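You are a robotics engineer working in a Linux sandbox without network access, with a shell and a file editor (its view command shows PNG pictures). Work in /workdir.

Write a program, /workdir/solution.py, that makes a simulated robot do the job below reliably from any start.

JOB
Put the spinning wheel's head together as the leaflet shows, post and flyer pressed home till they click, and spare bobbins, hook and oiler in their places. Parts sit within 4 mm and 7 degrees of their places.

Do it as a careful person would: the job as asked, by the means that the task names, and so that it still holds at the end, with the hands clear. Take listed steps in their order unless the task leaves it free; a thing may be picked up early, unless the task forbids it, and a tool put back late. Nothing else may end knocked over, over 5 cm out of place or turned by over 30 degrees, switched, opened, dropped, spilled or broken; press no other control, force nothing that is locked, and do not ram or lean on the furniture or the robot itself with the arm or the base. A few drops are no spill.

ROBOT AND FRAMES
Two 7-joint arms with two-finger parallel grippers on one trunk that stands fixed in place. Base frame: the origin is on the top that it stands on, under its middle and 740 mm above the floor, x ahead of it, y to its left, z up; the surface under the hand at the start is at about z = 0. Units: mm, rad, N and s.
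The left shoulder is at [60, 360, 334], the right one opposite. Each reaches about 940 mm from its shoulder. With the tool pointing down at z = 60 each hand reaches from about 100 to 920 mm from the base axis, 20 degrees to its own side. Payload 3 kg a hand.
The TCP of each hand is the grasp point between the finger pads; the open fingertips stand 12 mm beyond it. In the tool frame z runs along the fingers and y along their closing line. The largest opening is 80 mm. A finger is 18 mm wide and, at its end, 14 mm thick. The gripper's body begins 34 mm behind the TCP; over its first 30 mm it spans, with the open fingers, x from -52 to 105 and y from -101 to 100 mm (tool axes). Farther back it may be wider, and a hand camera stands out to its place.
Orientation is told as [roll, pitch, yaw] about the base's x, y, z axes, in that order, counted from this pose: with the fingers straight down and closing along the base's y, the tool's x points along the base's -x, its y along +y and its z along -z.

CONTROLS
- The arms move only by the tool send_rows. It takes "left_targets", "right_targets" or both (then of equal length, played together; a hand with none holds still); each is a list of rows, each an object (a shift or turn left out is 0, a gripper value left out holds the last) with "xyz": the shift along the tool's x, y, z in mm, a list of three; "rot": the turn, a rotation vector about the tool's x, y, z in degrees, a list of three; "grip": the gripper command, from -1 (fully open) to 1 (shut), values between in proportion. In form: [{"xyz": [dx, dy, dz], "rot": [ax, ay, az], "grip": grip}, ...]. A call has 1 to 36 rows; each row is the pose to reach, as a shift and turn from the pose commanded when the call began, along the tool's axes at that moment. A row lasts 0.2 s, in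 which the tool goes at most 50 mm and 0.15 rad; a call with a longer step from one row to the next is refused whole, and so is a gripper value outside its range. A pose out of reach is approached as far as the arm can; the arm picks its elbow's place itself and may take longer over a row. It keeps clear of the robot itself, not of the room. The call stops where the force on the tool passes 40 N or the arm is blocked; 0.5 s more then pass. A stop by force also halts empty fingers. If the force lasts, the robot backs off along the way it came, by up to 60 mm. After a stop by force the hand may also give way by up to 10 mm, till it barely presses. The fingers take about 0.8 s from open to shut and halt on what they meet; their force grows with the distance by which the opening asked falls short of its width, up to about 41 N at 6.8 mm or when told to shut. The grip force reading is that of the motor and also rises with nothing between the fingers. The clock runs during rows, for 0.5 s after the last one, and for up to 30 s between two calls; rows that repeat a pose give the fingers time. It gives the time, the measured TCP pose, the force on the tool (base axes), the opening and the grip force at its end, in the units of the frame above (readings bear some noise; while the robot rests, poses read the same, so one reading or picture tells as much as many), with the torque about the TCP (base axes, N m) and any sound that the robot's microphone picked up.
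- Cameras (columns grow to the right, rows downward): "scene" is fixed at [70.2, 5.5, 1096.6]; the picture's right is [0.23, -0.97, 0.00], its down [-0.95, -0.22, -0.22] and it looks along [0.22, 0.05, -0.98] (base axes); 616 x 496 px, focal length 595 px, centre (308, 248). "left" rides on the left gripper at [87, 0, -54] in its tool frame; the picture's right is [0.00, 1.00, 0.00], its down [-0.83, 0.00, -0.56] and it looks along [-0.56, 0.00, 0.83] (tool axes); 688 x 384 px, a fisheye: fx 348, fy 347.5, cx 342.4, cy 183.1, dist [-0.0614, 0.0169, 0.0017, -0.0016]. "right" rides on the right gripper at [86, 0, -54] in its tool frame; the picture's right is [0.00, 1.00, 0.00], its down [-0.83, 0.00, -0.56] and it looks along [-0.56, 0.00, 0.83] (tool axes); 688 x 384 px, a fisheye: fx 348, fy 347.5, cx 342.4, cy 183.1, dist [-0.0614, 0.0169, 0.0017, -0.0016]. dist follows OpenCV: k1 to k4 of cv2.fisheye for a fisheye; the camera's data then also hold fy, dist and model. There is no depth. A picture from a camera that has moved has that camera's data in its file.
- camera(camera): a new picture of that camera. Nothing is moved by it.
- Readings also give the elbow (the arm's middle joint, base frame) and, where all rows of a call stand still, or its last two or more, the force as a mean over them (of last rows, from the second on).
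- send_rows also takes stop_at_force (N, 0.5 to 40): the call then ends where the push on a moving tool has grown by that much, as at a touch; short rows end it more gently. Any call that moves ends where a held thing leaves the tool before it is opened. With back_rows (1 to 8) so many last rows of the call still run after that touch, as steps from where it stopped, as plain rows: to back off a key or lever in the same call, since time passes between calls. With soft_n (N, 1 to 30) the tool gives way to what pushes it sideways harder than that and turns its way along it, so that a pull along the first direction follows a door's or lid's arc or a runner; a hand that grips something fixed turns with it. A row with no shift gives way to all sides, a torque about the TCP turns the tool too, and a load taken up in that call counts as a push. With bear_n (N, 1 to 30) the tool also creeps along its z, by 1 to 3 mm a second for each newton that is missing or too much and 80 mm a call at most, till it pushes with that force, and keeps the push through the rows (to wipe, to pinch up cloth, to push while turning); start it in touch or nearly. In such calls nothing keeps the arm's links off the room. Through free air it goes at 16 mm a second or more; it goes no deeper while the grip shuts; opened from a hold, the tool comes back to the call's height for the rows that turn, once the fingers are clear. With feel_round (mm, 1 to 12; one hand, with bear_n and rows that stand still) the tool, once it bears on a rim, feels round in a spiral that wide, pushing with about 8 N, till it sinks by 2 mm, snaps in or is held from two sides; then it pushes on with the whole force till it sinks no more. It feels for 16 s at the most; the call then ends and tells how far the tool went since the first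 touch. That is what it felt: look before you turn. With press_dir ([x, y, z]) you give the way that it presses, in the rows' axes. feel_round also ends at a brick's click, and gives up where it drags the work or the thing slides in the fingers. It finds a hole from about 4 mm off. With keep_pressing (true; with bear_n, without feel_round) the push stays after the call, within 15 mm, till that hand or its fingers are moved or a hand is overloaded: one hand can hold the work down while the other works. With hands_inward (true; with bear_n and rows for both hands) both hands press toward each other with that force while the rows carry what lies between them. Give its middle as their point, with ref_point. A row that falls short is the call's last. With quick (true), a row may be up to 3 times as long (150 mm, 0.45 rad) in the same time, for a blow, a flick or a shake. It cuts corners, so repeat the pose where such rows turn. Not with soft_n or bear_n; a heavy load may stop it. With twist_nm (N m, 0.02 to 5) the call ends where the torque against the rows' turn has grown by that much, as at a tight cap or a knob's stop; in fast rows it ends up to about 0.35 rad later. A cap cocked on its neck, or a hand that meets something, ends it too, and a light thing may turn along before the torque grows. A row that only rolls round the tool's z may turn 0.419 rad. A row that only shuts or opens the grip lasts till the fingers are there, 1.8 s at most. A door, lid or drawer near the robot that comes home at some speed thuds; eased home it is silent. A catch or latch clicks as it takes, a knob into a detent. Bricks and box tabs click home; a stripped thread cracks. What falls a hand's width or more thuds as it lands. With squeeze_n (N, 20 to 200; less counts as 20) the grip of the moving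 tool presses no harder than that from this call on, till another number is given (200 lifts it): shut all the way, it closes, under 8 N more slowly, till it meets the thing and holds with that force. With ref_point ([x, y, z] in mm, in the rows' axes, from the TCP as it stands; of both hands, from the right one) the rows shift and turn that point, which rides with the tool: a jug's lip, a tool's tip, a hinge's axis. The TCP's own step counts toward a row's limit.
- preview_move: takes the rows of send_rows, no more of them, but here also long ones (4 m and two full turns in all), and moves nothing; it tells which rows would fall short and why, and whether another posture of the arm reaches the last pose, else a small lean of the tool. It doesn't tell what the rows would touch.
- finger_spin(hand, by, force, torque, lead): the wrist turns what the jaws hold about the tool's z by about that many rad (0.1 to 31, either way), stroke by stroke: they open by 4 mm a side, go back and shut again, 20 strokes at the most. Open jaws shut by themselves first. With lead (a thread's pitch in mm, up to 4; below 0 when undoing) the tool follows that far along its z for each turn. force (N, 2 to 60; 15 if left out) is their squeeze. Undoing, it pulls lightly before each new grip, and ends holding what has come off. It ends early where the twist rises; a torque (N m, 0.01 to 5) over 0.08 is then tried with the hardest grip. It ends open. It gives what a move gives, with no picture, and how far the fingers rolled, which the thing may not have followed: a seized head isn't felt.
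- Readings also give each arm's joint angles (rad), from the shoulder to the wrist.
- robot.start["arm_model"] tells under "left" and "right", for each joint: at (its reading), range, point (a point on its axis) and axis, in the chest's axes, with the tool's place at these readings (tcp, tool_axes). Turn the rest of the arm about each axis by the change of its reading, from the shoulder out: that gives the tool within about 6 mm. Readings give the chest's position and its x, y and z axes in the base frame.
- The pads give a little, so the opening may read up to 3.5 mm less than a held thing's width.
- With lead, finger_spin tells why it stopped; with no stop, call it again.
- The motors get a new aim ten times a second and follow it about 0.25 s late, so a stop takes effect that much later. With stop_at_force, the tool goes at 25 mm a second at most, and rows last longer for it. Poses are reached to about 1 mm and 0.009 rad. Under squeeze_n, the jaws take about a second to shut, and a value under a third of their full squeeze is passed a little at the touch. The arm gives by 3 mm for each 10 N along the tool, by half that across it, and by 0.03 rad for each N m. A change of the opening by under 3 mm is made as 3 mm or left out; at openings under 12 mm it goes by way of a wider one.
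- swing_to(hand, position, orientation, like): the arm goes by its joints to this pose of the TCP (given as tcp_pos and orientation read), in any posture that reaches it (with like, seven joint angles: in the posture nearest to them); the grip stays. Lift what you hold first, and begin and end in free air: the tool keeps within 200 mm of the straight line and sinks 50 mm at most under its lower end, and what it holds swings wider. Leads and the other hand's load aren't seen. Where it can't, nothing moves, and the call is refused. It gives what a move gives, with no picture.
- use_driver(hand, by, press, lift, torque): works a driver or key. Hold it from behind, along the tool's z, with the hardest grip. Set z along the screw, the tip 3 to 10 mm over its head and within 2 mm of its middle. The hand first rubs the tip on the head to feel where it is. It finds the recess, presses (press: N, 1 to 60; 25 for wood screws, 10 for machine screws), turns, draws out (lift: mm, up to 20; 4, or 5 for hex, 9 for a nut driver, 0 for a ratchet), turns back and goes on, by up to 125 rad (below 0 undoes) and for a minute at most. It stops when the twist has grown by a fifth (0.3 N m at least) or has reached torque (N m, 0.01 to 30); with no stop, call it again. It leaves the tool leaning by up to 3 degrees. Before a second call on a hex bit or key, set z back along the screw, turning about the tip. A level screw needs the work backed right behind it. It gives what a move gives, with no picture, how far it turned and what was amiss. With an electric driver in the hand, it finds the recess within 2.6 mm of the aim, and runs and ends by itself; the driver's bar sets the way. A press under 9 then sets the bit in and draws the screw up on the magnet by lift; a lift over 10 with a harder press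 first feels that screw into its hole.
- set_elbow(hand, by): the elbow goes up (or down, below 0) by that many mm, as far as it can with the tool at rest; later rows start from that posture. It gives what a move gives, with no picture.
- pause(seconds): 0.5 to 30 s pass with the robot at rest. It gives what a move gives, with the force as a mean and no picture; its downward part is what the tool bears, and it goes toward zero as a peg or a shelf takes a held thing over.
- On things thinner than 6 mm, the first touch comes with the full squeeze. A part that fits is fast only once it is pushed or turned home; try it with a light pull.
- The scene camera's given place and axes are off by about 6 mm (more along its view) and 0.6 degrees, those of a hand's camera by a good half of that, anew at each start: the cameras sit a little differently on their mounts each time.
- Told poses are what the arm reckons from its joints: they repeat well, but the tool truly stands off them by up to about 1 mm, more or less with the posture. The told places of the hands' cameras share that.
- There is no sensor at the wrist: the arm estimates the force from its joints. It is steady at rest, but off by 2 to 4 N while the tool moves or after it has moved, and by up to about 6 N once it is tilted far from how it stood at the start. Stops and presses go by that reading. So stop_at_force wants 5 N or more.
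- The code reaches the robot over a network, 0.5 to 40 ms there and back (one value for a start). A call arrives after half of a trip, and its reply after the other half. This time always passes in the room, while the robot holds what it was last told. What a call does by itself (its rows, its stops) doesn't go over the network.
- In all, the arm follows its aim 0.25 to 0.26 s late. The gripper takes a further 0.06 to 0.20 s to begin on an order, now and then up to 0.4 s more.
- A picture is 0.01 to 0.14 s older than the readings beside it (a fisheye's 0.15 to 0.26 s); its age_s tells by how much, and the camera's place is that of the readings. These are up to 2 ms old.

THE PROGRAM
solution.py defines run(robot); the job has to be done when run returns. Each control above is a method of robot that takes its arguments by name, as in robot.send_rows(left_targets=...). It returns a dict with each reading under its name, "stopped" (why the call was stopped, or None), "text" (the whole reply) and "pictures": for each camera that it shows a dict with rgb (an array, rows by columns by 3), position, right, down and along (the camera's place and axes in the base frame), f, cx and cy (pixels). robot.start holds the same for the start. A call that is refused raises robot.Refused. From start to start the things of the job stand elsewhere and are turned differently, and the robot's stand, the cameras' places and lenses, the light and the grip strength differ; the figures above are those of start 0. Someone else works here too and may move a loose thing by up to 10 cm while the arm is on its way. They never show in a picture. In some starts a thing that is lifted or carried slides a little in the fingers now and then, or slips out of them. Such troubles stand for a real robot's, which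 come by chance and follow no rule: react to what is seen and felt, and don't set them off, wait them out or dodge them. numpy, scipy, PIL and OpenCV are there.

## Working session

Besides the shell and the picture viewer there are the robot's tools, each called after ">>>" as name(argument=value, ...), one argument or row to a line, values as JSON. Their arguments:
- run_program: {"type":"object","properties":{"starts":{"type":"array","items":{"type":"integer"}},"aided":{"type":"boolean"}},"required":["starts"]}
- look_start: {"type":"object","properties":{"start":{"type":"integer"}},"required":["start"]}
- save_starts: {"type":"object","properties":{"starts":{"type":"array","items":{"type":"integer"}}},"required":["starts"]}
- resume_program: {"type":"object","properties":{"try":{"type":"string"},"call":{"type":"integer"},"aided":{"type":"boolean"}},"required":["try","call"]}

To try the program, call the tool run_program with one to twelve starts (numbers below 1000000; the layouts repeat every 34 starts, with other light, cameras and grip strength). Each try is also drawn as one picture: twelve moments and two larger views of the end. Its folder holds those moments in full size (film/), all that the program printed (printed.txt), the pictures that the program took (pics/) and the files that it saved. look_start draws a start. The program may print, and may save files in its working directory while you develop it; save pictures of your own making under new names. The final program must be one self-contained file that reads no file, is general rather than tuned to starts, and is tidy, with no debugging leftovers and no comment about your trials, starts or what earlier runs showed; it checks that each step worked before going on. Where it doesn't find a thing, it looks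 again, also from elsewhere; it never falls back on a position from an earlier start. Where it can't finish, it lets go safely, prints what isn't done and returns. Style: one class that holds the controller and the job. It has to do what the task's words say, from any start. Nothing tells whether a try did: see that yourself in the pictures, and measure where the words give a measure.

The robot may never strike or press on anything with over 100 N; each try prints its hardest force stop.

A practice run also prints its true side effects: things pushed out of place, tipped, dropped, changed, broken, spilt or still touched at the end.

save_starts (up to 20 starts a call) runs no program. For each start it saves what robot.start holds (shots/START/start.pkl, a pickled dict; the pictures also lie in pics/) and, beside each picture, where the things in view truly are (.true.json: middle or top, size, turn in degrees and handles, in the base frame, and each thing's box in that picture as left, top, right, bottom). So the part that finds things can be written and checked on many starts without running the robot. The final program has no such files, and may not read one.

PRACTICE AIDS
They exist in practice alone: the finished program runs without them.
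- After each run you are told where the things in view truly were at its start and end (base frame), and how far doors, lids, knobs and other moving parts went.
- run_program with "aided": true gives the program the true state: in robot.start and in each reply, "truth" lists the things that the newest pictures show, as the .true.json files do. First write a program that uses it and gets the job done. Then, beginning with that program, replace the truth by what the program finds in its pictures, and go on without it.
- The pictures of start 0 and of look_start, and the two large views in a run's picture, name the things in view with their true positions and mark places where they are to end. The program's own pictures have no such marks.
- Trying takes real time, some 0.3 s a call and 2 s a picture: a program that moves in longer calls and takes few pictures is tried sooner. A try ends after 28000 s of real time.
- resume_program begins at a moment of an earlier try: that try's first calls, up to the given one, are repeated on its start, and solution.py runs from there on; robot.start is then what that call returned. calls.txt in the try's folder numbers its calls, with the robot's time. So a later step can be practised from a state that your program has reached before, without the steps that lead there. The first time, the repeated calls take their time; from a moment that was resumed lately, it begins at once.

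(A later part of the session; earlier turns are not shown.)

```bash
cd /workdir/my; cat src/0*.py 2>/dev/null; cat src/1_geom.py src/2_models.py
```

```text
"""Assemble the spinning wheel's head as its leaflet shows.

Every thing is known by a small solid model. The models are matched to the
pictures to find the things, and they serve to keep the arms clear of them.
Lengths are in mm; a pose is a 4 x 4 matrix; a part's own z runs along its axis.
"""
from collections import namedtuple
from heapq import merge
from types import SimpleNamespace

import cv2
import numpy as np
from scipy import ndimage
from scipy.sparse.csgraph import dijkstra
from scipy.spatial.transform import Rotation

X, Y, Z = np.eye(3)


# ---------------------------------------------------------------- poses

def shift(x=0.0, y=0.0, z=0.0):
    T = np.eye(4)
    T[:3, 3] = x, y, z
    return T


def turn(axis, degrees):
    T = np.eye(4)
    T[:3, :3] = Rotation.from_rotvec(np.radians(degrees) * np.asarray(axis, float)).as_matrix()
    return T


def twist(v):
    """The pose of a shift (three values) and a rotation vector (three more)."""
    T = shift(*v[:3])
    T[:3, :3] = Rotation.from_rotvec(v[3:6]).as_matrix()
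    return T


def untwist(T):
    return np.r_[T[:3, 3], Rotation.from_matrix(T[:3, :3]).as_rotvec()]


def inverse(T):
    out = np.zeros_like(T)
    out[..., :3, :3] = np.swapaxes(T[..., :3, :3], -1, -2)
    out[..., :3, 3] = -np.einsum('...ji,...j->...i', T[..., :3, :3], T[..., :3, 3])
    out[..., 3, 3] = 1
    return out


def carry(T, points):
    """Points (n, 3) taken through one pose or through a stack of poses."""
    return np.asarray(points, float) @ np.swapaxes(T[..., :3, :3], -1, -2) + T[..., None, :3, 3]


def spot(T, point=(0, 0, 0)):
    return T[..., :3, :3] @ np.asarray(point, float) + T[..., :3, 3]


def unit(v):
    return v / np.maximum(np.linalg.norm(v, axis=-1, keepdims=True), 1e-9)


def frame(origin, z, x_hint):
    z = unit(np.asarray(z, float))
    y = unit(np.cross(z, x_hint))
    T = shift(*origin)
    T[:3, :3] = np.c_[np.cross(y, z), y, z]
    return T


def between(A, B, share):
    return A @ twist(share * untwist(inverse(A) @ B))


def angle(a, b):
    return np.degrees(np.arccos(np.clip(np.sum(unit(a) * unit(b), -1), -1, 1)))


# ---------------------------------------------------------------- solids

Solid = namedtuple('Solid', 'pose half round top fillet corner stuff')
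Rim = namedtuple('Rim', 'pose half round')
Solids = namedtuple('Solids', 'axes centre half round')


def box(x, y, z, stuff, fillet=0.0, corner=0.0, at=np.eye(4)):
    span = np.array([x, y, z], float)
    return Solid(at @ shift(*span.mean(1)), np.ptp(span, axis=1) / 2, False, 0.0, fillet, corner, stuff)


def rod(z0, z1, radius, stuff, top=None, fillet=0.0, at=np.eye(4)):
    """A cylinder along z, or a cone if the radius at its top is given."""
    half = np.array([radius, radius, (z1 - z0) / 2], float)
    return Solid(at @ shift(z=(z0 + z1) / 2), half, True, radius if top is None else top, fillet, 0.0, stuff)


def hole(at, width, length=None):
    """The rim of a round or oblong hole that opens toward the z of its pose."""
    return Rim(at, np.array([length or width, width]) / 2, length is None)


def pack(placed):
    """Pairs of a pose and a list of solids, as arrays."""
    poses = np.array([T @ s.pose for T, solids in placed for s in solids]).reshape(-1, 4, 4)
    flat = [s for _, solids in placed for s in solids]
    half = np.array([[(s.half[0] + s.top) / 2] * 2 + [s.half[2]] if s.round else s.half for s in flat])
    return Solids(poses[:, :3, :3], poses[:, :3, 3], half.reshape(-1, 3), np.array([s.round for s in flat], bool))


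def pick_out(solids, keep):
    return Solids(*(a[keep] for a in solids))


def local(solids, points):
    """Points (n, 3) in the axes of each solid: three arrays (n, m)."""
    origin = np.einsum('mji,mj->im', solids.axes, solids.centre)
    return [(points @ solids.axes[:, :, i].T - origin[i]).astype(np.float32) for i in range(3)]


def distances(solids, points):
    """Signed distance from each point to each solid."""
    x, y, z = local(solids, points)
    hx, hy, hz = solids.half.T.astype(np.float32)
    a = np.where(solids.round, np.hypot(x, y), np.abs(x)) - hx
    b = np.where(solids.round, np.float32(-1e4), np.abs(y) - hy)
    c = np.abs(z) - hz
    outside = np.sqrt(np.maximum(a, 0) ** 2 + np.maximum(b, 0) ** 2 + np.maximum(c, 0) ** 2)
    return outside + np.minimum(np.maximum(np.maximum(a, b), c), 0)


def clearance(solids, centres, radii, enough=40.0):
    """Least gap between each set of balls (k, n, 3) and the solids, at most `enough`."""
    gaps = np.full(len(centres), float(enough))
    for i in range(0, len(centres), 16):
        points = centres[i:i + 16].reshape(-1, 3)
        reach = np.tile(radii, len(points) // len(radii))
        middle = (points.min(0) + points.max(0)) / 2
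        span = (np.linalg.norm(points - middle, axis=1) + reach).max()
        near = pick_out(solids, distances(solids, middle[None])[0] < span + enough)
        if len(near.centre):
            gap = (distances(near, points).min(1) - reach).reshape(-1, len(radii)).min(1)
            gaps[i:i + 16] = np.minimum(gap, enough)
    return gaps


def hidden(solids, eye, points, slack=0.7):
    """Whether a solid lies on the line from each point to the eye."""
    if not len(points) or not len(solids.centre):
        return np.zeros(len(points), bool)
    start = local(solids, points + slack * unit(eye - points))
    step = [e - s for e, s in zip(local(solids, eye[None]), start)]
    half = np.maximum(solids.half.T - 0.15, 0.05).astype(np.float32)
    with np.errstate(divide='ignore', invalid='ignore'):
        ends = [((-h - s) / d, (h - s) / d) for h, s, d in zip(half, start, step)]
        enter, leave = [np.minimum(*e) for e in ends], [np.maximum(*e) for e in ends]
        a = step[0] ** 2 + step[1] ** 2
        b = start[0] * step[0] + start[1] * step[1]
        root = np.sqrt(b * b - a * (start[0] ** 2 + start[1] ** 2 - half[0] ** 2))
        first = np.where(solids.round, (-b - root) / a, np.maximum(enter[0], enter[1]))
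        last = np.where(solids.round, (-b + root) / a, np.minimum(leave[0], leave[1]))
        return (np.maximum(np.maximum(first, enter[2]), 0) < np.minimum(np.minimum(last, leave[2]), 1)).any(1)


def fill(solids, size=6.0):
    """Balls (x, y, z, radius) that cover the outside of some solids."""
    balls = []
    for s in solids:
        r = min(size, s.half[:2].min())
        inner = np.maximum(s.half - r, 0)
        axes = [np.linspace(-h, h, int(np.ceil(h / max(r, 3) * 1.2)) + 1) for h in inner]
        if s.round:
            ring = np.linspace(0, 2 * np.pi, max(int(inner[0] / r * 4), 1), endpoint=False)
            points = np.array([(inner[0] * np.cos(a), inner[0] * np.sin(a), z) for a in ring for z in axes[2]])
        else:
            points = np.stack(np.meshgrid(*axes), -1).reshape(-1, 3)
            points = points[(np.abs(points) >= inner - 1e-6).any(1)]
        balls.append(np.c_[carry(s.pose, points), np.full(len(points), r)])
    return np.vstack(balls)
# ---------------------------------------------------------------- the things

Model = namedtuple('Model', 'solids rims')
ALONG_X = turn(Y, 90)
FLIP = turn(X, 180)
BASE_TOP, BOARD_TOP = 30.0, 20.0
MORTISE, OILER_HOLE, HOOK_HOLE = (-60, -40), (-115, 45), (-60, 45)
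PIN_HOLES = (25, 45), (105, 45)
POST_TOP, BORE, TENON = 127.0, 95.0, 22.0
SHAFT = 146.0


def bobbin(stuff, radius):
    return Model([rod(-42.5, -35.3, 25.7, 'beech', fillet=2), rod(-35.3, 35.3, radius, stuff),
                  rod(35.3, 42.5, 25.7, 'beech', fillet=2)],
                 [hole(shift(z=42.5), 9.6), hole(FLIP @ shift(z=42.5), 9.6)])


def slab(length, width, height, stuff, fillet, corner):
    return box((-length / 2, length / 2), (-width / 2, width / 2), (0, height), stuff, fillet, corner)


PIN = Model([rod(-59, 58.5, 4, 'steel', fillet=0.5)], [])
MODELS = {
    'base': Model([slab(290, 160, BASE_TOP, 'mahogany', 4, 20)],
                  [hole(shift(*MORTISE, BASE_TOP), 24.3, 30.4), hole(shift(*OILER_HOLE, BASE_TOP), 25.8),
                   hole(shift(*HOOK_HOLE, BASE_TOP), 15.8)] + [hole(shift(*p, BASE_TOP), 9.4) for p in PIN_HOLES]),
    'spindle board': Model([slab(220, 215, BOARD_TOP, 'beech', 1.7, 8), box((45, 57), (-82.5, -52.5), (20, 49), 'beech')],
                           [hole(shift(-75, 77.5, BOARD_TOP), 26.2), hole(shift(0, 2.5, BOARD_TOP), 9.6),
                            hole(shift(75, 2.5, BOARD_TOP), 24.4, 30.6)]),
    'bobbin board': Model([slab(220, 215, BOARD_TOP, 'beech', 1.7, 8)], []),
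    'post': Model([box((-18, 18), (-20, 20), (0, POST_TOP), 'mahogany', 4),
                   box((-15, 15), (-12, 12), (-TENON, 0), 'mahogany', 1)],
                  [hole(turn(Z, a) @ shift(18, 0, BORE) @ ALONG_X, d) for a in (0, 180) for d in (8.6, 17.3)]
                  + [hole(shift(z=POST_TOP), 9)]),
    'spindle': Model([rod(-24, -20.8, 21, 'beech'), rod(-20.8, -12.3, 15.2, 'beech'), rod(-12.3, -9.8, 26.8, 'beech'),
                      rod(-9.8, -3, 19, 'beech'), rod(-3, 0, 27, 'beech'), rod(0, SHAFT, 3.6, 'steel', fillet=1.5)], []),
    'washer': Model([rod(-2.5, 2.5, 14, 'black', fillet=0.5)], [hole(shift(z=2.5), 10), hole(FLIP @ shift(z=2.5), 10)]),
    'empty bobbin': bobbin('beech', 10.3),
    'red bobbin': bobbin('red', 21.4),
    'green bobbin': bobbin('green', 21.4),
    'flyer': Model([box((-8.5, 8.5), (-43.5, 43.5), (0, 20), 'mahogany', 2), rod(20, 40, 8, 'brass'),
                    box((-5, 5), (-43.5, -33), (-80, 0), 'mahogany', 2), box((-5, 5), (33, 43.5), (-80, 0), 'mahogany', 2)],
                   [hole(FLIP, 9.5)]),
    'knob': Model([rod(-18, 0, 3.8, 'beech'), rod(0, 5, 6.7, 'beech', top=11), rod(5, 16.6, 11, 'beech'),
                   rod(16.6, 22, 11, 'beech', top=7)], []),
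    'inner pin': PIN,
    'outer pin': PIN,
    'hook': Model([rod(0, 54, 7, 'blue', fillet=1), rod(54, 108, 0.8, 'steel')], []),
    'oiler': Model([rod(0, 50, 12, 'yellow', fillet=1), rod(50, 56, 12, 'yellow', top=6), rod(56, 63, 6, 'red'),
                    rod(63, 80, 6, 'red', top=1.6)], []),
    'leaflet': Model([box((-210, 210), (0, 297), (-3, 0), 'paper', at=shift(y=-96.5) @ turn(X, 63.2)),
                      box((-210, 210), (-60, 96), (0, 60), 'paper')], []),
}

# A hold is the tool's pose in a part's frame. At pitch 0 the tool comes down the part's axis; at a
# pitch above 0 it leans over with its camera toward the part's +z, below 0 with the camera toward -z.
# With the fingers in the way, the part has to be let go `early` mm before it is home.
Hold = namedtuple('Hold', 'pose width cost early')
Part = namedtuple('Part', 'holds rolls squeeze entry')
ANY_ROLL, HALF_TURNS = range(0, 360, 15), (0, 180)


def holds(height, width, pitches, cost=0.0, short=0.0, rolls=(0,), early=0.0):
    return [Hold(turn(Z, roll) @ shift(z=height) @ turn(Y, pitch + 180) @ shift(z=-short), width, cost + abs(roll % 90) / 900, early)
            for pitch in pitches for roll in rolls]


def both(*pitches):
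    return [sign * pitch for pitch in pitches for sign in (1, -1)]


PIN_PART = Part(holds(48, 8, (0, 15, -15), 0.3) + holds(40, 8, both(30), 0.2) + holds(10, 8, (45, 60), 0.0)
                + holds(40, 8, (45, 60, 75), 0.4), ANY_ROLL, 200, 20)
SPARE_BOBBIN = Part(holds(39, 52, (0, 15, -15, 30, -30), short=3) + holds(22, 43, (45, 60, 75, 90), 0.6), ANY_ROLL, 200, 100)
PARTS = {
    'post': Part([hold for roll, width in ((0, 40), (90, 36)) for hold in
                  holds(110, width, [0] + both(15, 30, 45), rolls=[roll]) + holds(110, width, both(60, 70), rolls=[roll])
                  + holds(85, width, both(70, 80, 90), rolls=[roll])], HALF_TURNS, 200, TENON),
    'spindle': Part(holds(-10, 54, both(105, 120), short=-2)
                    + holds(45, 8, both(60, 75, 90, 105, 120), 0.5, early=64)
                    + holds(75, 8, both(75, 90, 105), 0.9, early=94), ANY_ROLL, 200, SHAFT),
    'washer': Part(holds(5, 28, both(90), short=8, early=2.5) + holds(4, 28, both(75), short=10, early=5), ANY_ROLL, 20, 100),
    'empty bobbin': Part(holds(0, 20.6, both(90)) + holds(-8, 20.6, both(75), 0.3) + holds(8, 20.6, both(105), 0.3),
                         ANY_ROLL, 200, 105),
    'flyer': Part(holds(31.5, 16, both(90, 80), rolls=(0, 15, -15)) + holds(34, 16, both(100, 110), 0.2, rolls=(0, 15, -15))
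                  + holds(35, 16, both(65, 45), 0.4), HALF_TURNS, 200, 20),
    'knob': Part(holds(16, 22, (0, 15, -15)) + holds(17, 22, both(30, 45, 60)), ANY_ROLL, 20, 18),
    'inner pin': PIN_PART,
    'outer pin': PIN_PART,
    'red bobbin': SPARE_BOBBIN,
    'green bobbin': SPARE_BOBBIN,
    'oiler': Part(holds(50, 24, (0, 15, -15)) + holds(47, 24, both(30)) + holds(42, 24, both(45, 60), 0.1), ANY_ROLL, 20, 20),
    'hook': Part(holds(46, 14, (40, 50, 60, 70, 80)) + holds(85, 1.6, (0, 15, -15, 30, -30), 3.0), ANY_ROLL, 200, 20),
}
```

```bash
cd /workdir/my; cat src/3_vision.py src/4_arm.py
```

```text
# ---------------------------------------------------------------- pictures

Outline = namedtuple('Outline', 'points outward along run weight')


def read_picture(picture):
    """A picture with its lens and its told pose."""
    left, _, right = np.linalg.svd(np.array([picture['right'], picture['down'], picture['along']], float).T)
    told = shift(*picture['position'])
    told[:3, :3] = left @ right
    return SimpleNamespace(
        rgb=picture['rgb'], image=cv2.GaussianBlur(picture['rgb'].astype(np.float32), (0, 0), 0.7), told=told,
        focal=np.array([picture['f'], picture.get('fy', picture['f'])]),
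        centre=np.array([picture['cx'], picture['cy']], float),
        lens=np.array(picture['dist']) if picture.get('model') == 'fisheye' else None)


def bend(lens, theta):
    t2 = theta * theta
    return theta * (1 + t2 * (lens[0] + t2 * (lens[1] + t2 * (lens[2] + t2 * lens[3]))))


def project(view, seen):
    """Pixels of points that are given in the camera's axes."""
    r = np.hypot(seen[..., 0], seen[..., 1]) + 1e-9
    if view.lens is None:
        scale = 1 / np.maximum(seen[..., 2], 1e-3)
    else:
        scale = bend(view.lens, np.minimum(np.arctan2(r, seen[..., 2]), 1.4)) / r
    return seen[..., :2] * scale[..., None] * view.focal + view.centre


def in_picture(view, pixels, border=3):
    rows, columns = view.image.shape[:2]
    inside = (pixels > border).all(-1) & (pixels[..., 0] < columns - 1 - border) & (pixels[..., 1] < rows - 1 - border)
    if view.lens is not None:
        inside &= np.linalg.norm(pixels - view.centre, axis=-1) < 345 - border
    return inside


def sample(image, pixels):
    """Values of an image at any array of pixel positions."""
    flat = pixels.reshape(-1, 2).astype(np.float32)
    padded = np.zeros(((len(flat) // 1024 + 1) * 1024, 2), np.float32)
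    padded[:len(flat)] = flat
    values = cv2.remap(image, padded.reshape(-1, 1024, 2), None, cv2.INTER_LINEAR, borderMode=cv2.BORDER_REPLICATE)
    return values.reshape(len(padded), -1)[:len(flat)].reshape(pixels.shape[:-1] + image.shape[2:])


def perimeter(half, is_round, corner, step):
    """Runs of points and outward normals round a circle or a rectangle."""
    def arc(centre, radius, start, sweep):
        count = max(int(radius * sweep / step), 4)
        a = start + (np.arange(count) + 0.5) * sweep / count
        normals = np.c_[np.cos(a), np.sin(a), np.zeros(count)]
        return centre + radius * normals, normals

    if is_round:
        return [arc(np.zeros(3), half[0], 0, 2 * np.pi)]
    runs = []
    for quarter, (normal, side) in enumerate(((X, Y), (Y, -X), (-X, -Y), (-Y, X))):
        reach, length = np.abs(normal[:2]) @ half[:2], np.abs(side[:2]) @ half[:2] - max(corner, 1)
        s = np.linspace(-length, length, max(int(2 * length / step), 3))[:, None]
        runs.append((normal * reach + s * side, np.tile(normal, (len(s), 1))))
        if corner:
            runs.append(arc(normal * (reach - corner) + side * length, corner, quarter * np.pi / 2, np.pi / 2))
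    return runs


def outline(model, eye, step):
    """Points along the edges that a model shows to an eye, both in the model's frame."""
    runs = []

    def edge(at, e, points, first, second, fillet, is_hole=False):
        along = np.cross(first, second)
        sight = e - points
        facing = (np.sum(first * sight, 1) > 0).astype(int) + (np.sum(second * sight, 1) > 0)
        outward = unit(np.cross(along, sight))
        outward *= np.where(np.sum(outward * (first + second), 1) < 0, -1, 1)[:, None]
        bulge = np.where((facing == 2)[:, None], unit(first + second), outward)
        weight = np.where(facing == 0, 0, np.where((facing == 1) | is_hole, 1, 0.4))
        if is_hole:
            weight = weight * (e[2] > 0)
        keep(at, points + fillet * (bulge - first - second), outward, along, weight)

    def keep(at, points, outward, along, weight):
        runs.append((carry(at, points), outward @ at[:3, :3].T, along @ at[:3, :3].T,
                     np.full(len(points), len(runs)), weight))

    for s in model.solids:
        e = spot(inverse(s.pose), eye)
        for end in (-1, 1):
            half = np.array([s.top, s.top]) if s.round and end > 0 else s.half
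            for points, normals in perimeter(half, s.round, s.corner, step):
                edge(s.pose, e, points + end * s.half[2] * Z, np.tile(end * Z, (len(points), 1)), normals, s.fillet)
        length = max(s.half[2] - s.fillet - 0.5, 0.5)
        z = np.linspace(-length, length, max(int(2 * length / step), 3))[:, None]
        ones = np.ones_like(z)
        if s.round:
            slope, middle = (s.top - s.half[0]) / (2 * s.half[2]), (s.top + s.half[0]) / 2
            ratio = (middle + slope * e[2]) / max(np.hypot(e[0], e[1]), 1e-6)
            for a in np.arctan2(e[1], e[0]) + np.array([-1, 1]) * np.arccos(ratio) if abs(ratio) < 1 else ():
                radial = np.array([np.cos(a), np.sin(a), 0])
                keep(s.pose, (middle + slope * z) * radial + z * Z, ones * unit(radial - slope * Z),
                     ones * unit(Z + slope * radial), ones[:, 0])
        elif not s.corner:
            for a, b in ((1, 1), (1, -1), (-1, 1), (-1, -1)):
                edge(s.pose, e, s.half * (a, b, 0) + z * Z, ones * a * X, ones * b * Y, s.fillet)
    for rim in model.rims:
        e = spot(inverse(rim.pose), eye)
        for points, normals in perimeter(rim.half, rim.round, 0, step):
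            edge(rim.pose, e, points, np.tile(Z, (len(points), 1)), -normals, 0, True)
    whole = Outline(*(np.concatenate(column) for column in zip(*runs)))
    return Outline(*(column[whole.weight > 0] for column in whole))


def drawn(view, seen, outward, along):
    """Pixels and unit normals of an outline that is given in the camera's axes."""
    pixels = project(view, seen)
    tangent = project(view, seen + 0.1 * along) - pixels
    normals = unit(np.stack([tangent[..., 1], -tangent[..., 0]], -1))
    side = np.sum(normals * (project(view, seen + 0.1 * outward) - pixels), -1)
    return pixels, normals * np.where(side < 0, -1, 1)[..., None]


def edge_profiles(view, pixels, normals, run, reach):
    """Contrast across each outline point, every half pixel; a change of hue counts more than one of light."""
    offsets = np.arange(-reach - 1.5, reach + 1.6, 0.5)
    colours = sample(view.image, pixels[:, None] + offsets[:, None] * normals[:, None])
    total, count = colours.copy(), np.ones((len(run), 1, 1), np.float32)
    for k in (1, 2, 3):
        linked = ((run[k:] == run[:-k]) & (np.linalg.norm(pixels[k:] - pixels[:-k], axis=1) < 3 * k))[:, None, None]
        total[k:] += linked * colours[:-k]
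        total[:-k] += linked * colours[k:]
        count[k:] += linked
        count[:-k] += linked
    colours = total / count
    change, mean = (colours[:, 4:] - colours[:, :-4]), colours.mean(1, keepdims=True)
    light = np.sum(change * unit(mean), -1)
    hue = np.maximum(np.sum(change ** 2, -1) - light ** 2, 0)
    return offsets[2:-2], np.sqrt(light ** 2 + 5 * hue) / (np.linalg.norm(mean, axis=-1) + 40)


def nearest_edges(view, pixels, normals, run, reach):
    """How far along its normal each outline point is from an edge in the picture, and how clear that edge is."""
    offsets, contrast = edge_profiles(view, pixels, normals, run, reach)
    before, here, after = contrast[:, :-2], contrast[:, 1:-1], contrast[:, 2:]
    offsets = offsets[1:-1]
    clear = np.where((here >= before) & (here > after), here ** 2 / (here ** 2 + 0.07 ** 2), 0)
    best = np.argmax(clear * np.exp(-0.7 * (offsets / reach) ** 2), 1)
    rows = np.arange(len(best))
    a, b, c = before[rows, best], here[rows, best], after[rows, best]
    return offsets[best] + 0.25 * (a - c) / np.minimum(a - 2 * b + c, -1e-6) * (clear[rows, best] > 0), clear[rows, best]
# ---------------------------------------------------------------- the arms

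HANDS = 'left', 'right'
POINTING_DOWN = np.diag([-1.0, 1.0, -1.0])
CAMERA_MOUNT = frame((86.6, 0, -53.9), (-0.5624, 0, 0.8269), Y)

# Link lengths (along, offset, twist in quarter turns) and how each arm counts its joints.
LINKS = (0, 0, 0), (0, 0, -1), (0, 316, 1), (82.5, 0, 1), (-82.5, 384, -1), (0, 0, 1), (88, 207, 1)
JOINT_SIGN = {'left': np.array([-1, 1, -1, -1, -1, -1, -1.0]), 'right': np.array([1, 1, 1, -1, 1, -1, 1.0])}
JOINT_ZERO = np.array([0, 0, 0, 0, 0, np.pi, np.pi])

# Balls (link, x, y, z, radius) that cover an arm from the shoulder to the wrist.
ARM_BALLS = np.array([
    (0, 0, -65, 0, 60), (0, 0, -25, -60, 60), (0, 0, 0, -120, 60), (0, 0, 0, -170, 60),
    (1, 0, 0, 25, 58), (1, 0, 0, 70, 58), (1, 0, -65, 30, 58), (1, 0, -120, 0, 58), (1, 0, -170, 0, 58),
    (2, 0, 0, -110, 60), (2, 20, 10, -60, 56), (2, 82, 55, 0, 56), (2, 82, 20, 0, 56),
    (3, 0, 0, 20, 56), (3, 0, 0, 55, 56), (3, -45, 35, 25, 56), (3, -82, 70, 0, 58), (3, -82, 110, 0, 58),
    (4, 0, 0, -225, 58), (4, 0, 45, -180, 48), (4, 0, 80, -135, 34), (4, 0, 85, -95, 36), (4, 0, 85, -55, 40),
    (4, 0, 75, 0, 54), (4, 0, 45, 0, 54),
    (5, 0, 0, 0, 52), (5, 45, 10, 0, 52), (5, 88, 35, 0, 48), (5, 88, -10, 0, 48),
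    (6, 0, 0, -160, 47), (6, 0, 0, -135, 47),
    (6, 40, 40, -128, 24), (6, 40, -40, -128, 24), (6, -40, 40, -128, 24), (6, -40, -40, -128, 24)], float)
ARM_LINK = ARM_BALLS[:, 0].astype(int)

HAND_BODY = [box((-21, 21), (-103, 103), (-110, -34), 'robot'), box((-54, -21), (-15, 15), (-82, -43), 'black')]
HAND_BALLS = np.array(
    [(x, y, -40, 6) for x in (-15, 15) for y in np.linspace(-97, 97, 19)]
    + [(x, y, z, 7) for x in (-15, 15) for y in (-96, 96) for z in (-54, -70)]
    + [(0, y, z, r) for y in np.linspace(-80, 80, 9) for z, r in ((-55, 22), (-88, 27))]
    + [(x, y, z, 5) for x in (-49, -34) for y in (-10, 10) for z in (-48, -62, -77)] + [(-40, 0, -60, 16)]
    + [(94, 0, -65, 21), (70, 0, -79, 10), (50, 0, -86, 10), (32, 0, -92, 12)], float)

HAND_HULL = np.array([(0, y, -70, 42) for y in (-68, -23, 23, 68)] + [(0, y, -8, 24) for y in (-40, 0, 40)]
                     + [(94, 0, -65, 24), (-36, 0, -62, 26)], float)

# The table, the wall behind it, the camera's mast and the arms' feet.
ROOM = ([box((-70, 800), (-3000, 3000), (-100, 0), 'table'), box((745, 900), (-3000, 3000), (-100, 2000), 'wall'),
         rod(0, 75, 50, 'robot'), box((-110, 78), (-30, 30), (70, 105), 'robot'),
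         rod(0, 900, 20, 'robot', at=shift(z=95) @ turn(Y, -12))]
        + [rod(0, 300, 60, 'robot', at=shift(60, y)) for y in (-360, 360)]
        + [rod(0, 130, 76, 'robot', at=shift(60, y)) for y in (-360, 360)]
        + [box((-98, 60), (y - 97, y + 97), (0, 110), 'robot') for y in (-360, 360)])


def finger_balls(width):
    section = (3.2, 9, 3), (7, 9, 3), (11, 9, 3), (3.2, 2, 3), (11, 2, 3), (3.2, -4, 3), (11, -4, 3), \
        (14, -11, 4.5), (18, -18, 5), (20, -27, 6.5)
    return np.array([(x * (max(r + 5, 9.2) - r), side * (width / 2 + y), z, r)
                     for side in (-1, 1) for x in (-1, 0, 1) for y, z, r in section])


def finger_solids(width):
    solids = []
    for side in (np.eye(4), turn(Z, 180)):
        at = side @ shift(y=width / 2)
        solids += [box((-9, 9), (0, 9), (-6, 12), 'black', at=at), box((-9, 9), (9, 14), (-6, 12), 'robot', at=at),
                   box((-11, 11), (-6, 6), (-12, 10), 'robot', at=at @ shift(0, 15, -11) @ turn(X, 32)),
                   box((-11, 11), (12, 27), (-36, -17), 'robot', at=at)]
    return solids


def link_poses(arm, joints):
    """The poses (n, 7, 4, 4) of an arm's links; the last is the tool's."""
    q = np.atleast_2d(joints) * arm.sign + JOINT_ZERO
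    cos, sin = np.cos(q)[..., None], np.sin(q)[..., None]
    x, y, z, p = (np.tile(v, (len(q), 1)) for v in (X, Y, Z, arm.shoulder))
    poses = np.zeros((len(q), 7, 4, 4))
    poses[..., 3, 3] = 1
    for i, (along, offset, quarter) in enumerate(LINKS):
        if quarter:
            y, z = quarter * z, -quarter * y
        p = p + along * x + offset * z
        x, y = cos[:, i] * x + sin[:, i] * y, cos[:, i] * y - sin[:, i] * x
        poses[:, i, :3] = np.stack([x, y, z, p], -1)
    return poses


def postures(arm, tools, count=72):
    """All joint sets (n, k, 7) that reach the tool poses, and each one's room to its limits."""
    def dot(a, b):
        return np.sum(a * b, -1)

    last = np.linspace(arm.low[6], arm.high[6], count + 2)[1:-1] * arm.sign[6] + JOINT_ZERO[6]
    tx, ty, tz, tp = (tools[:, None, :3, i] for i in range(4))
    x6 = np.cos(last)[:, None] * tx - np.sin(last)[:, None] * ty
    wrist = tp - 207 * tz - 88 * x6 - arm.shoulder
    a, b = 384 * 316 - 82.5 ** 2, 82.5 * 700
    sets = []
    with np.errstate(invalid='ignore'):
        q4 = -np.arctan2(b, a) - np.arccos((dot(wrist, wrist) - 316 ** 2 - 384 ** 2 - 2 * 82.5 ** 2) / (2 * np.hypot(a, b)))
        c4, s4 = np.cos(q4)[..., None], np.sin(q4)[..., None]
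        across, along = 316 * s4 + 82.5 * c4 - 82.5, 316 * c4 - 82.5 * s4 + 384
        wx, wy = dot(wrist, x6), dot(wrist, -tz)
        for wrist_side in (1, -1):
            q6 = np.arctan2(wx, wy) + wrist_side * np.arccos(along[..., 0] / np.hypot(wx, wy))
            c6, s6 = np.cos(q6)[..., None], np.sin(q6)[..., None]
            y4, x5 = s6 * x6 - c6 * tz, c6 * x6 + s6 * tz
            x4 = (wrist - along * y4) / across
            q5 = np.arctan2(-dot(x5, np.cross(x4, y4)), dot(x5, x4))
            x3, z3 = c4 * x4 - s4 * y4, s4 * x4 + c4 * y4
            for lean in (1, -1):
                q2, q1 = lean * np.arccos(z3[..., 2]), np.arctan2(lean * z3[..., 1], lean * z3[..., 0])
                ahead = x3[..., 0] * np.cos(q1) + x3[..., 1] * np.sin(q1)
                q3 = np.arctan2(x3[..., 1] * np.cos(q1) - x3[..., 0] * np.sin(q1), ahead * np.cos(q2) - x3[..., 2] * np.sin(q2))
                sets.append(np.stack([q1, q2, q3, q4, q5, q6, np.broadcast_to(last, q1.shape)], -1))
    middle = (arm.low + arm.high) / 2
    joints = ((np.concatenate(sets, 1) - JOINT_ZERO) * arm.sign - middle + np.pi) % (2 * np.pi) - np.pi + middle
    room = np.minimum(joints - arm.low, arm.high - joints).min(-1)
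    return joints, np.nan_to_num(room, nan=-1.0)


def strain(arm, joints):
    """How awkward postures are: near a limit, stretched out, or with the elbow far round."""
    room = np.minimum(joints - arm.low, arm.high - joints)
    return (np.sum(np.maximum(0.45 - room, 0) ** 2, -1) * 12 + 6 * np.maximum(1.2 - joints[..., 3], 0) ** 2
            + 0.15 * joints[..., 2] ** 2 + 0.12 * joints[..., 4] ** 2 + 0.1 * joints[..., 0] ** 2)


def follow(arm, joints, tools):
    """The joint sets by which an arm runs through tool poses with least motion, or None."""
    q, path = np.array(joints, float), []
    for goal in tools:
        for _ in range(8):
            links = link_poses(arm, q)[0]
            error = np.r_[goal[:3, 3] - links[6, :3, 3],
                          300 * Rotation.from_matrix(goal[:3, :3] @ links[6, :3, :3].T).as_rotvec()]
            if np.abs(error).max() < 0.3:
                break
            axes = links[:, :3, 2] * arm.sign[:, None]
            J = np.c_[np.cross(axes, links[6, :3, 3] - links[:, :3, 3]), 300 * axes].T
            q = q + np.clip(J.T @ np.linalg.solve(J @ J.T + 25 * np.eye(6), error), -0.3, 0.3)
        else:
            return None
        path.append(q)


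def relax(arm, joints):
    """The least awkward posture near the given one that holds the tool in the same pose."""
    tool = link_poses(arm, joints)[:, 6]
    q, room = (a[0] for a in postures(arm, tool, 500))
    near = (room > 0.02) & (np.abs(q - joints).max(1) < 0.3)
    return q[near][np.argmin(strain(arm, q[near]))] if near.any() else joints


def arm_balls(links):
    """Centres (n, m, 3) of an arm's balls, from its link poses."""
    at = links[:, ARM_LINK]
    return np.einsum('nmij,mj->nmi', at[..., :3, :3], ARM_BALLS[:, 1:4]) + at[..., :3, 3]


def ball_gaps(centres, radii, others, other_radii):
    """Least gap between two sets of balls, for each of n postures."""
    apart = np.linalg.norm(centres[:, :, None] - others[:, None], axis=-1)
    return (apart - radii[:, None] - other_radii).min((1, 2))


def subdivide(poses, step=15.0, degrees=5.0):
    """Poses in short steps along straight lines through the given ones, the first left out."""
    fine = []
    for A, B in zip(poses, poses[1:]):
        change = untwist(inverse(A) @ B)
        count = int(max(np.linalg.norm(change[:3]) / step, np.degrees(np.linalg.norm(change[3:])) / degrees)) + 1
        fine += [A @ twist(change * (i + 1) / count) for i in range(count)]
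    return fine
```

```bash
cd /workdir/my; cat src/5_job.py src/6_see.py src/7_handle.py
```

```text
# ---------------------------------------------------------------- the job

MOUNT_SIGMA = np.array([3, 3, 3, 0.006, 0.006, 0.006])
TOOL_SIGMA = np.array([0.4, 0.4, 0.4, 0.0008, 0.0008, 0.0008])
RESTING = np.array([0.0, -0.5, -1.2, 2.05, -0.5, 1.4, -0.8])
JOINT_WEIGHT = np.array([1.0, 1.0, 0.8, 0.8, 0.4, 0.4, 0.25])

Station = namedtuple('Station', 'arm path joints cost index')


class Setback(Exception):
    """A step could not be planned, or did not work."""


class Job:
    def __init__(self, robot):
        self.robot = robot
        self.random = np.random.default_rng(0)
        self.mount = {camera: np.eye(4) for camera in HANDS + ('scene',)}
        self.at = {}
        self.keep_out = []
        self.arms = {}
        for hand in HANDS:
            model = robot.start['arm_model'][hand]
            low, high = np.array(model['range']).T
            self.arms[hand] = SimpleNamespace(
                hand=hand, sign=JOINT_SIGN[hand], low=low, high=high, aim=None, load=None, grip=None,
                shoulder=np.add(model['point'][0], robot.start['chest position']))
        self.note(robot.start)

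    # ------------------------------------------------------------ the controls

    def note(self, reply):
        """Take over the readings of a reply."""
        self.reply = reply
        for hand, arm in self.arms.items():
            arm.tool = shift(*reply[hand + '_tcp_pos'])
            arm.tool[:3, :3] = Rotation.from_euler('xyz', reply[hand + '_orientation']).as_matrix() @ POINTING_DOWN
            arm.joints = np.array(reply[hand + '_joint angles'])
            arm.width = reply[hand + '_gripper_width']
            arm.force = np.array(reply.get(hand + '_mean force', reply[hand + '_wrist_force']))
            if arm.aim is None:
                arm.aim = arm.tool

    def other(self, arm):
        return self.arms[HANDS[arm.hand == 'left']]

    def send(self, arm, poses, step=30.0, **options):
        """Run the tool along straight lines through the poses; tell why it stopped early, if it did."""
        poses = subdivide([arm.aim] + list(poses), step, 7.0)
        for i in range(0, len(poses), 35):
            changes = [untwist(inverse(arm.aim) @ T) for T in poses[i:i + 35]]
            rows = [{'xyz': c[:3].tolist(), 'rot': np.degrees(c[3:]).tolist()} for c in changes + changes[-1:]]
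            self.note(self.robot.send_rows(**{arm.hand + '_targets': rows}, **options))
            arm.aim = poses[i:i + 35][-1]
            if self.reply['stopped'] or np.linalg.norm(spot(arm.aim) - spot(arm.tool)) > 8:
                arm.aim = arm.tool
                return self.reply['stopped'] or 'fell short'
        return None

    def jaws(self, arm, width, **options):
        self.note(self.robot.send_rows(**{arm.hand + '_targets': [{'grip': 1 - width / 40}] * 2}, **options))

    def swing(self, arm, joints):
        tool = link_poses(arm, joints)[0, 6]
        self.note(self.robot.swing_to(
            hand=arm.hand, position=spot(tool).tolist(), like=joints.tolist(),
            orientation=Rotation.from_matrix(tool[:3, :3] @ POINTING_DOWN).as_euler('xyz').tolist()))
        arrived = not self.reply['stopped'] and np.linalg.norm(spot(tool) - spot(arm.tool)) < 8
        arm.aim = arm.tool
        if not arrived:
            raise Setback(f'the {arm.hand} arm was stopped on its way')

    # ------------------------------------------------------------ keeping clear

    def obstacles(self, without=()):
        things = [(T, MODELS[name].solids) for name, T in self.at.items() if name not in without]
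        return pack([(np.eye(4), ROOM + self.keep_out)] + things)

    def tool_balls(self, width, load=None, grip=None):
        """Balls in the tool's frame that cover the hand and what it holds."""
        balls = [HAND_BALLS, finger_balls(width)]
        if load:
            held = fill(MODELS[load].solids, 9)
            balls.append(np.c_[carry(grip, held[:, :3]), held[:, 3]])
        return np.vstack(balls)

    def hull(self, links, extra=np.zeros((0, 4))):
        """Coarse balls of a whole arm with its hand: centres for each posture, and radii."""
        hand = np.vstack([HAND_HULL, extra])
        return np.concatenate([arm_balls(links), carry(links[:, 6], hand[:, :3])], 1), np.r_[ARM_BALLS[:, 4], hand[:, 3]]

    def arm_gaps(self, arm, links, solids, partner=None, extra=np.zeros((0, 4))):
        """Least gap of an arm's links to the things, to itself and to the other arm in the posture `partner`."""
        centres, radii = self.hull(links, extra)
        link = np.r_[ARM_LINK, np.full(len(radii) - len(ARM_LINK), 7)]
        moving, upper, lower = (link > 1) & (link < 7), link < 3, link > 4
        gaps = np.minimum(clearance(solids, centres[:, moving], radii[moving]),
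                          ball_gaps(centres[:, upper], radii[upper], centres[:, lower], radii[lower]))
        forearm = (link == 4) & (np.r_[ARM_BALLS[:, 3], np.zeros(len(radii) - len(ARM_LINK))] < -100)
        gaps = np.minimum(gaps, 15 + ball_gaps(centres[:, forearm], radii[forearm], centres[:, link == 7], radii[link == 7]))
        if partner is not None:
            gaps = np.minimum(gaps, ball_gaps(centres, radii, *self.hull(link_poses(self.other(arm), partner))) - 20)
        return gaps

    def stations(self, arm, paths, costs, balls, solids, margin=2.0, partner=RESTING):
        """The clear and reachable ones among tool paths (n, k, 4, 4), each with a posture to begin in, the best first."""
        costs = np.array(costs, float)
        for k in reversed(range(paths.shape[1])):
            live = np.flatnonzero(np.isfinite(costs))
            gap = clearance(solids, carry(paths[live, k], balls[:, :3]), balls[:, 3], margin + 10)
            costs[live] += np.where(gap > margin, 3 / paths.shape[1] * (1 - (gap - margin) / 10) ** 2, np.inf)
        for k in {0, paths.shape[1] - 1}:
            live = np.flatnonzero(np.isfinite(costs))
            q, room = postures(arm, paths[live, k], 36)
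            costs[live] += 0.15 * np.where(room > 0.04, strain(arm, q), np.inf).min(1)
        live, middle, rated = np.flatnonzero(np.isfinite(costs)), (2 * paths.shape[1]) // 3, []
        q, room = postures(arm, paths[live, middle])
        awkward = np.where(room > 0.06, strain(arm, q), np.inf)
        for _ in range(4 if len(paths) > 100 else 8):
            rows = np.flatnonzero(np.isfinite(awkward).any(1))
            if not len(rows):
                break
            index = np.argmin(awkward[rows], 1)
            trial = q[rows, index]
            gap = self.arm_gaps(arm, link_poses(arm, trial), solids, partner)
            rating = (costs[live[rows]] + awkward[rows, index] + 2 * (1 - gap / 40) ** 2
                      + 0.2 * np.linalg.norm((trial - arm.joints) * JOINT_WEIGHT, axis=1))
            rated += [(rating[i], live[rows[i]], trial[i]) for i in np.flatnonzero(gap > 7)]
            awkward[rows] = np.where(np.abs(q[rows] - trial[:, None]).max(-1) < 0.3, np.inf, awkward[rows])
        done = set()
        for cost, i, joints in sorted(rated, key=lambda r: r[0])[:30]:
            joints = None if i in done else self.lead_in(arm, paths[i], middle, joints, solids, partner)
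            if joints is not None:
                done.add(i)
                yield Station(arm, paths[i], joints, cost, i)

    def lead_in(self, arm, path, middle, joints, solids, partner):
        """The posture at a path's first pose from which the arm runs clear along it, by way of the given posture."""
        for q in (relax(arm, joints), joints):
            ways = [follow(arm, q, [part[0]] + subdivide(part, 25)) for part in (path[middle:], path[middle::-1])]
            if all(way is not None for way in ways):
                way = np.vstack(ways)
                if np.minimum(way - arm.low, arm.high - way).min() > 0.04:
                    if self.arm_gaps(arm, link_poses(arm, way), solids, partner).min() > 5:
                        return way[-1]
        return None

    def route(self, arm, goal, partner):
        """Postures that lead clear of everything from where the arm is to the goal, or None."""
        solids, balls = self.obstacles(), self.tool_balls(arm.width, arm.load, arm.grip)
        extra = balls[len(HAND_BALLS) + len(finger_balls(0)):][::6] + (0, 0, 0, 8)
        ends = link_poses(arm, [arm.joints, goal])[:, 6]

        def measure(joints):
            links = link_poses(arm, joints)
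            centres = carry(links[:, 6], balls[:, :3])
            gap = np.minimum(clearance(solids, centres, balls[:, 3], 30), self.arm_gaps(arm, links, solids, partner, extra))
            return gap, (centres[..., 2] - balls[:, 3]).min(1), links[:, 6]

        end_gap, end_height, _ = measure([arm.joints, goal])

        def free(joints):
            gap, height, tools = measure(joints)
            away = np.linalg.norm(spot(tools)[:, None] - spot(ends), axis=-1)
            needed = np.minimum((end_gap - 2 + 0.1 * away).min(1), 25)
            return (gap > needed) & (height > np.minimum((end_height - 10 + 0.25 * away).min(1), 140))

        def joined(a, b):
            count = int(np.sum(np.abs(b - a) * JOINT_WEIGHT) * 16) + 3
            between_them = np.linspace(a, b, count)[1:-1]
            return all(free(between_them[i::4]).all() for i in (2, 0, 1, 3) if i < len(between_them))

        nodes = [arm.joints, goal, RESTING]
        for q, tool in zip(nodes[:2], ends):
            for rise in (shift(z=240) @ tool, shift(z=120) @ tool @ shift(z=-120)):
                way = follow(arm, q, subdivide([tool, rise], 60))
                nodes += [] if way is None else list(way)
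        blocked, open_edges = set(), set()
        for attempt in range(6):
            if attempt:
                pairs = np.array(nodes)[self.random.integers(min(len(nodes), 12), size=(2, 70))]
                share = self.random.random((70, 1))
                nodes += list(pairs[0] * share + pairs[1] * (1 - share) + self.random.normal(0, 0.15 + 0.12 * attempt, (70, 7)))
            fresh = np.clip(nodes[2:], arm.low + 0.06, arm.high - 0.06)
            nodes = nodes[:2] + list(fresh[free(fresh)])
            points = np.array(nodes) * JOINT_WEIGHT
            for _ in range(60):
                lengths = np.linalg.norm(points[:, None] - points, axis=-1) ** 1.15 + 0.6
                for a, b in blocked:
                    lengths[a, b] = lengths[b, a] = 0
                before = dijkstra(lengths, indices=1, return_predecessors=True)[1]
                if before[0] < 0:
                    break
                chain = [0]
                while chain[-1] != 1:
                    chain.append(before[chain[-1]])
                for edge in zip(chain, chain[1:]):
                    if edge not in open_edges:
                        (open_edges if joined(nodes[edge[0]], nodes[edge[1]]) else blocked).add(edge)
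                        if edge in blocked:
                            break
                else:
                    return [nodes[i] for i in chain[1:]]
        return None

    def travel(self, arm, way):
        """Swing through postures, in pieces that each keep the tool near a straight line."""
        for goal in way:
            start = arm.joints
            for count in range(1, 9):
                tips = spot(link_poses(arm, np.linspace(start, goal, 4 * count + 1))[:, 6])
                pieces = np.array([tips[4 * i:4 * i + 5] for i in range(count)])
                chords = np.linspace(pieces[:, 0], pieces[:, 4], 5, axis=1)
                sinks = pieces[:, [0, 4], 2].min(1) - pieces[..., 2].min(1)
                if np.linalg.norm(pieces - chords, axis=-1).max() < 110 and sinks.max() < 30:
                    break
            for joints in np.linspace(start, goal, count + 1)[1:]:
                self.swing(arm, joints)

    def park(self, arm):
        if np.abs(arm.joints - RESTING).max() > 0.25:
            way = self.route(arm, RESTING, self.other(arm).joints)
            if way is None:
                raise Setback(f'the {arm.hand} arm has no clear way back')
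            self.travel(arm, way)

    def go(self, station, beside=False):
        """Bring an arm to the start of a station; the other arm makes room unless it works beside it."""
        arm, other = station.arm, self.other(station.arm)
        if not beside:
            way = np.vstack([np.linspace(arm.joints, station.joints, 8), follow(arm, station.joints, station.path)])
            if ball_gaps(*self.hull(link_poses(arm, way)), *self.hull(link_poses(other, other.joints))).min() < 90:
                self.park(other)
        way = self.route(arm, station.joints, other.joints)
        try:
            self.travel(arm, way or [])
        except self.robot.Refused:
            return False
        return way is not None

    def reach(self, stations, beside=False):
        """Go to the first of the stations that there is a way to."""
        for _, station in zip(range(4), stations):
            if self.go(station, beside):
                return station
        raise Setback('there is no clear way there')
    # ------------------------------------------------------------ seeing

    def snap(self, camera):
        """Take a picture, and keep with it how the hands stood."""
        view = read_picture(self.robot.camera(camera=camera)['pictures'][camera])
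        view.camera = camera
        if camera in HANDS:
            self.arms[camera].tool = view.told @ inverse(CAMERA_MOUNT)
        view.tools = {hand: arm.tool for hand, arm in self.arms.items()}
        view.holds = {hand: (arm.width, arm.load, arm.grip) for hand, arm in self.arms.items()}
        view.links = {hand: link_poses(arm, arm.joints) for hand, arm in self.arms.items()}
        return view

    def blockers(self, view, without=()):
        """The solids that may hide something in a view."""
        placed = [(np.eye(4), ROOM[2:])] + [(T, MODELS[name].solids) for name, T in self.at.items() if name not in without]
        for hand, (width, load, grip) in view.holds.items():
            if 'fingers' not in without:
                placed.append((view.tools[hand], HAND_BODY + finger_solids(width + 1)))
            if load and load not in without:
                placed.append((view.tools[hand] @ grip, MODELS[load].solids))
            if hand != view.camera:
                placed += [(shift(*c), [rod(-r, r, r, 'robot')]) for c, r in zip(arm_balls(view.links[hand])[0], ARM_BALLS[:, 4])]
        return pack(placed)

    def viewpoints(self, arms, points, distance, without=(), unlike=(), facing=None, partner=RESTING):
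        """Stations from which a hand's camera sees the points, from another side than the views `unlike`."""
        middle = points.mean(0)
        sides = [Z] + [spot(turn(Z, a + e) @ turn(Y, e), Z) for e in (20, 38, 56) for a in range(0, 360, 30)]
        eyes = np.array([frame(middle + d * side, -side, X + 0.01 * Y) @ turn(Z, roll) @ turn(X, -3)
                         for d in (distance, 1.3 * distance) for side in sides for roll in range(0, 360, 45)])
        tools = eyes @ inverse(CAMERA_MOUNT)
        lean = angle(tools[:, :3, 2], -Z)
        eyes, tools, lean = eyes[lean < 62], tools[lean < 62], lean[lean < 62]
        sight = spot(eyes) - middle
        costs = (lean / 60) ** 2 + 3 * (np.linalg.norm(sight, axis=1) / distance - 1)
        costs += 1.5 * (angle(sight, Z if facing is None else facing) / 60) ** 2
        for view in unlike:
            costs += 3 * np.maximum(1 - angle(sight, spot(view.told) - middle) / 45, 0)
            costs += 1.5 * np.maximum(1 - angle(tools[:, :3, 0], view.tools['left' if view.camera == 'scene' else view.camera][:3, 0]) / 100, 0)
        seen = carry(inverse(eyes), points)
        across, down = (np.degrees(np.arctan2(seen[..., i], seen[..., 2])) for i in (0, 1))
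        costs += 8 * np.mean((np.abs(across) > 48) | (down < -26) | (down > 15), 1)
        covers = self.obstacles(without)
        places, index = np.unique(spot(eyes).round(), axis=0, return_inverse=True)
        costs += 8 * np.array([hidden(covers, eye, points, 6).mean() for eye in places])[index.ravel()]
        return merge(*(self.stations(arm, tools[:, None], costs, self.tool_balls(arm.width, arm.load, arm.grip),
                                     self.obstacles(), 25, partner) for arm in arms), key=lambda station: station.cost)

    def eye(self, view):
        return view.told @ self.mount[view.camera]

    def traced(self, view, eye, model, T, blockers, spacing=1.5):
        """The visible outline of a model at a pose: points in the camera's axes, pixels, normals, runs, weights."""
        to_camera = inverse(eye) @ T
        origin = spot(inverse(to_camera))
        middle = np.mean([s.pose[:3, 3] for s in model.solids], 0)
        line = outline(model, origin, spacing * np.linalg.norm(origin - middle) / view.focal[0])
        seen = carry(to_camera, line.points)
        pixels, normals = drawn(view, seen, line.outward @ to_camera[:3, :3].T, line.along @ to_camera[:3, :3].T)
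        keep = in_picture(view, pixels) & (seen[:, 2] > 10)
        keep[keep] = ~hidden(pack([(np.eye(4), model.solids)]), origin, line.points[keep], 2.5)
        keep[keep] = ~hidden(blockers, eye[:3, 3], carry(T, line.points[keep]), 2.5)
        return SimpleNamespace(points=line.points[keep], seen=seen[keep], pixels=pixels[keep], normals=normals[keep],
                               outward=line.outward[keep], along=line.along[keep], run=line.run[keep], weight=line.weight[keep])

    def fit(self, items, views, reaches=(5, 3, 2, 1.5), calibrate=False):
        """Move the items until their outlines lie on the edges in the views."""
        cameras = sorted({view.camera for view in views}) if calibrate else []
        sigma = [item.sigma for item in items] + [MOUNT_SIGMA] * len(cameras) + [TOOL_SIGMA * (len(views) > 1)] * len(views)
        sigma = np.maximum(np.concatenate(sigma), 1e-6)
        state = np.zeros(len(sigma))
        state[6 * len(items):6 * (len(items) + len(cameras))] = np.ravel([untwist(self.mount[c]) for c in cameras])
        starts = [item.pose for item in items]
        for reach in reaches:
            rows, misses, weights, owners = [], [], [], []
            self.dbg = []
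            for v, view in enumerate(views):
                wobble = 6 * (len(items) + len(cameras) + v)
                for i, item in enumerate(items):
                    if item.only is not None and view is not item.only:
                        continue
                    rides = item.hand == view.camera
                    eye = self.eye(view) @ (np.eye(4) if rides else twist(state[wobble:wobble + 6]))
                    holder = view.tools[item.hand] if item.hand else np.eye(4)
                    line = self.traced(view, eye, item.model, holder @ item.pose, self.blockers(view, [item.name]))
                    if len(line.run) < 8:
                        continue
                    miss, clear = nearest_edges(view, line.pixels, line.normals, line.run, reach)
                    slope = np.stack([np.sum((project(view, line.seen + 0.1 * a) - line.pixels) * line.normals, 1)
                                      for a in (X, Y, Z)], 1) / 0.1
                    J = np.zeros((len(miss), len(state)))
                    to_axes = inverse(holder @ item.axes) @ eye
                    push = slope @ to_axes[:3, :3].T
                    J[:, 6 * i:6 * i + 6] = np.c_[push, np.cross(carry(to_axes, line.seen), push)]
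                    by_camera = -np.c_[slope, np.cross(line.seen, slope)]
                    if not rides:
                        J[:, wobble:wobble + 6] = by_camera
                    if calibrate:
                        k = 6 * (len(items) + cameras.index(view.camera))
                        J[:, k:k + 6] = by_camera
                    rows.append(J)
                    misses.append(miss)
                    weights.append(np.c_[line.weight, clear])
                    owners.append(np.full(len(miss), i))
                    self.dbg.append((v, i, line, miss, clear, slope))
            if not rows:
                for item in items:
                    item.support, item.count, item.spread = 0.0, 0, item.sigma
                return
            J, miss, weight, owner = (np.concatenate(a) for a in (rows, misses, weights, owners))
            change = np.zeros(len(state))
            for scale in (0.8 * reach, 0.5 * reach, 0.35 * reach, 0.3 * reach):
                w = 0.25 * weight.prod(1) / (1 + ((miss - J @ change) / scale) ** 2) ** 2
                normal = (J.T * w) @ J + np.diag(sigma ** -2)
                change = np.linalg.solve(normal, (J.T * w) @ miss - state / sigma ** 2)
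            state += change
            for i, item in enumerate(items):
                item.pose = item.axes @ twist(state[6 * i:6 * i + 6]) @ inverse(item.axes) @ starts[i]
            for c, camera in enumerate(cameras):
                self.mount[camera] = twist(state[6 * (len(items) + c):][:6])
        spread = np.sqrt(np.diag(np.linalg.inv(normal)))
        on_edge = weight.prod(1) * (np.abs(miss - J @ change) < 1.0)
        for i, item in enumerate(items):
            item.count = weight[owner == i, 0].sum()
            item.support = on_edge[owner == i].sum() / max(item.count, 1)
            item.spread = spread[6 * i:6 * i + 6]
        self.dbg_state = state
        self.dbg_spread = spread
    # ------------------------------------------------------------ picking and placing

    def place_of(self, name):
        """Where a part belongs."""
        base = self.at['base']
        post = base @ shift(*MORTISE, BASE_TOP)
        shaft = post @ shift(-18, 0, BORE) @ ALONG_X
        return {'post': post, 'spindle': shaft, 'washer': shaft @ shift(z=38.5), 'empty bobbin': shaft @ shift(z=83.5),
                'flyer': shaft @ shift(z=126), 'knob': post @ shift(z=POST_TOP),
                'inner pin': base @ shift(*PIN_HOLES[0], 69), 'outer pin': base @ shift(*PIN_HOLES[1], 69),
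                'red bobbin': base @ shift(*PIN_HOLES[0], 72.5), 'green bobbin': base @ shift(*PIN_HOLES[1], 72.5),
                'oiler': base @ shift(*OILER_HOLE, 10), 'hook': base @ shift(*HOOK_HOLE, 10)}[name]

    def tilt_costs(self, tools):
        tilt = angle(tools[:, :3, 2], -Z)
        return np.where(tilt < 100, (tilt / 70) ** 2, np.inf)

    def pick_stations(self, arm, name, hold):
        tools = np.array([self.at[name] @ turn(Z, roll) @ hold.pose for roll in PARTS[name].rolls])
        paths = np.stack([tools @ shift(z=-back) for back in (55, 35, 15, 0)] + [shift(z=40) @ tools], 1)
        return self.stations(arm, paths, self.tilt_costs(tools), self.tool_balls(min(hold.width + 14, 80)), self.obstacles(), 0.3)

    def place_stations(self, arm, name, hold, grip, partner=RESTING):
        part = PARTS[name]
        back = np.linspace(part.entry + 15, hold.early, 5) * (-1 if name == 'spindle' else 1)
        places = np.array([self.place_of(name) @ turn(Z, roll) for roll in part.rolls])
        paths = np.stack([places @ shift(z=z) @ inverse(grip) for z in back]
                         + [places @ shift(z=back[-1]) @ inverse(grip) @ shift(z=-away) for away in (20, 50)], 1)
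        return self.stations(arm, paths, self.tilt_costs(paths[:, 0]), self.tool_balls(hold.width + 8),
                             self.obstacles([name]), 0.3, partner)

    def plans(self, name):
        """Ways to take a part so that it can also be put in its place, the best first."""
        found = []
        for arm in self.arms.values():
            for hold in PARTS[name].holds:
                pick = next(self.pick_stations(arm, name, hold), None)
                place = pick and next(self.place_stations(arm, name, hold, inverse(hold.pose)), None)
                if place:
                    found.append((hold.cost + pick.cost + place.cost, hold, pick, place))
        return sorted(found, key=lambda plan: plan[0])
```

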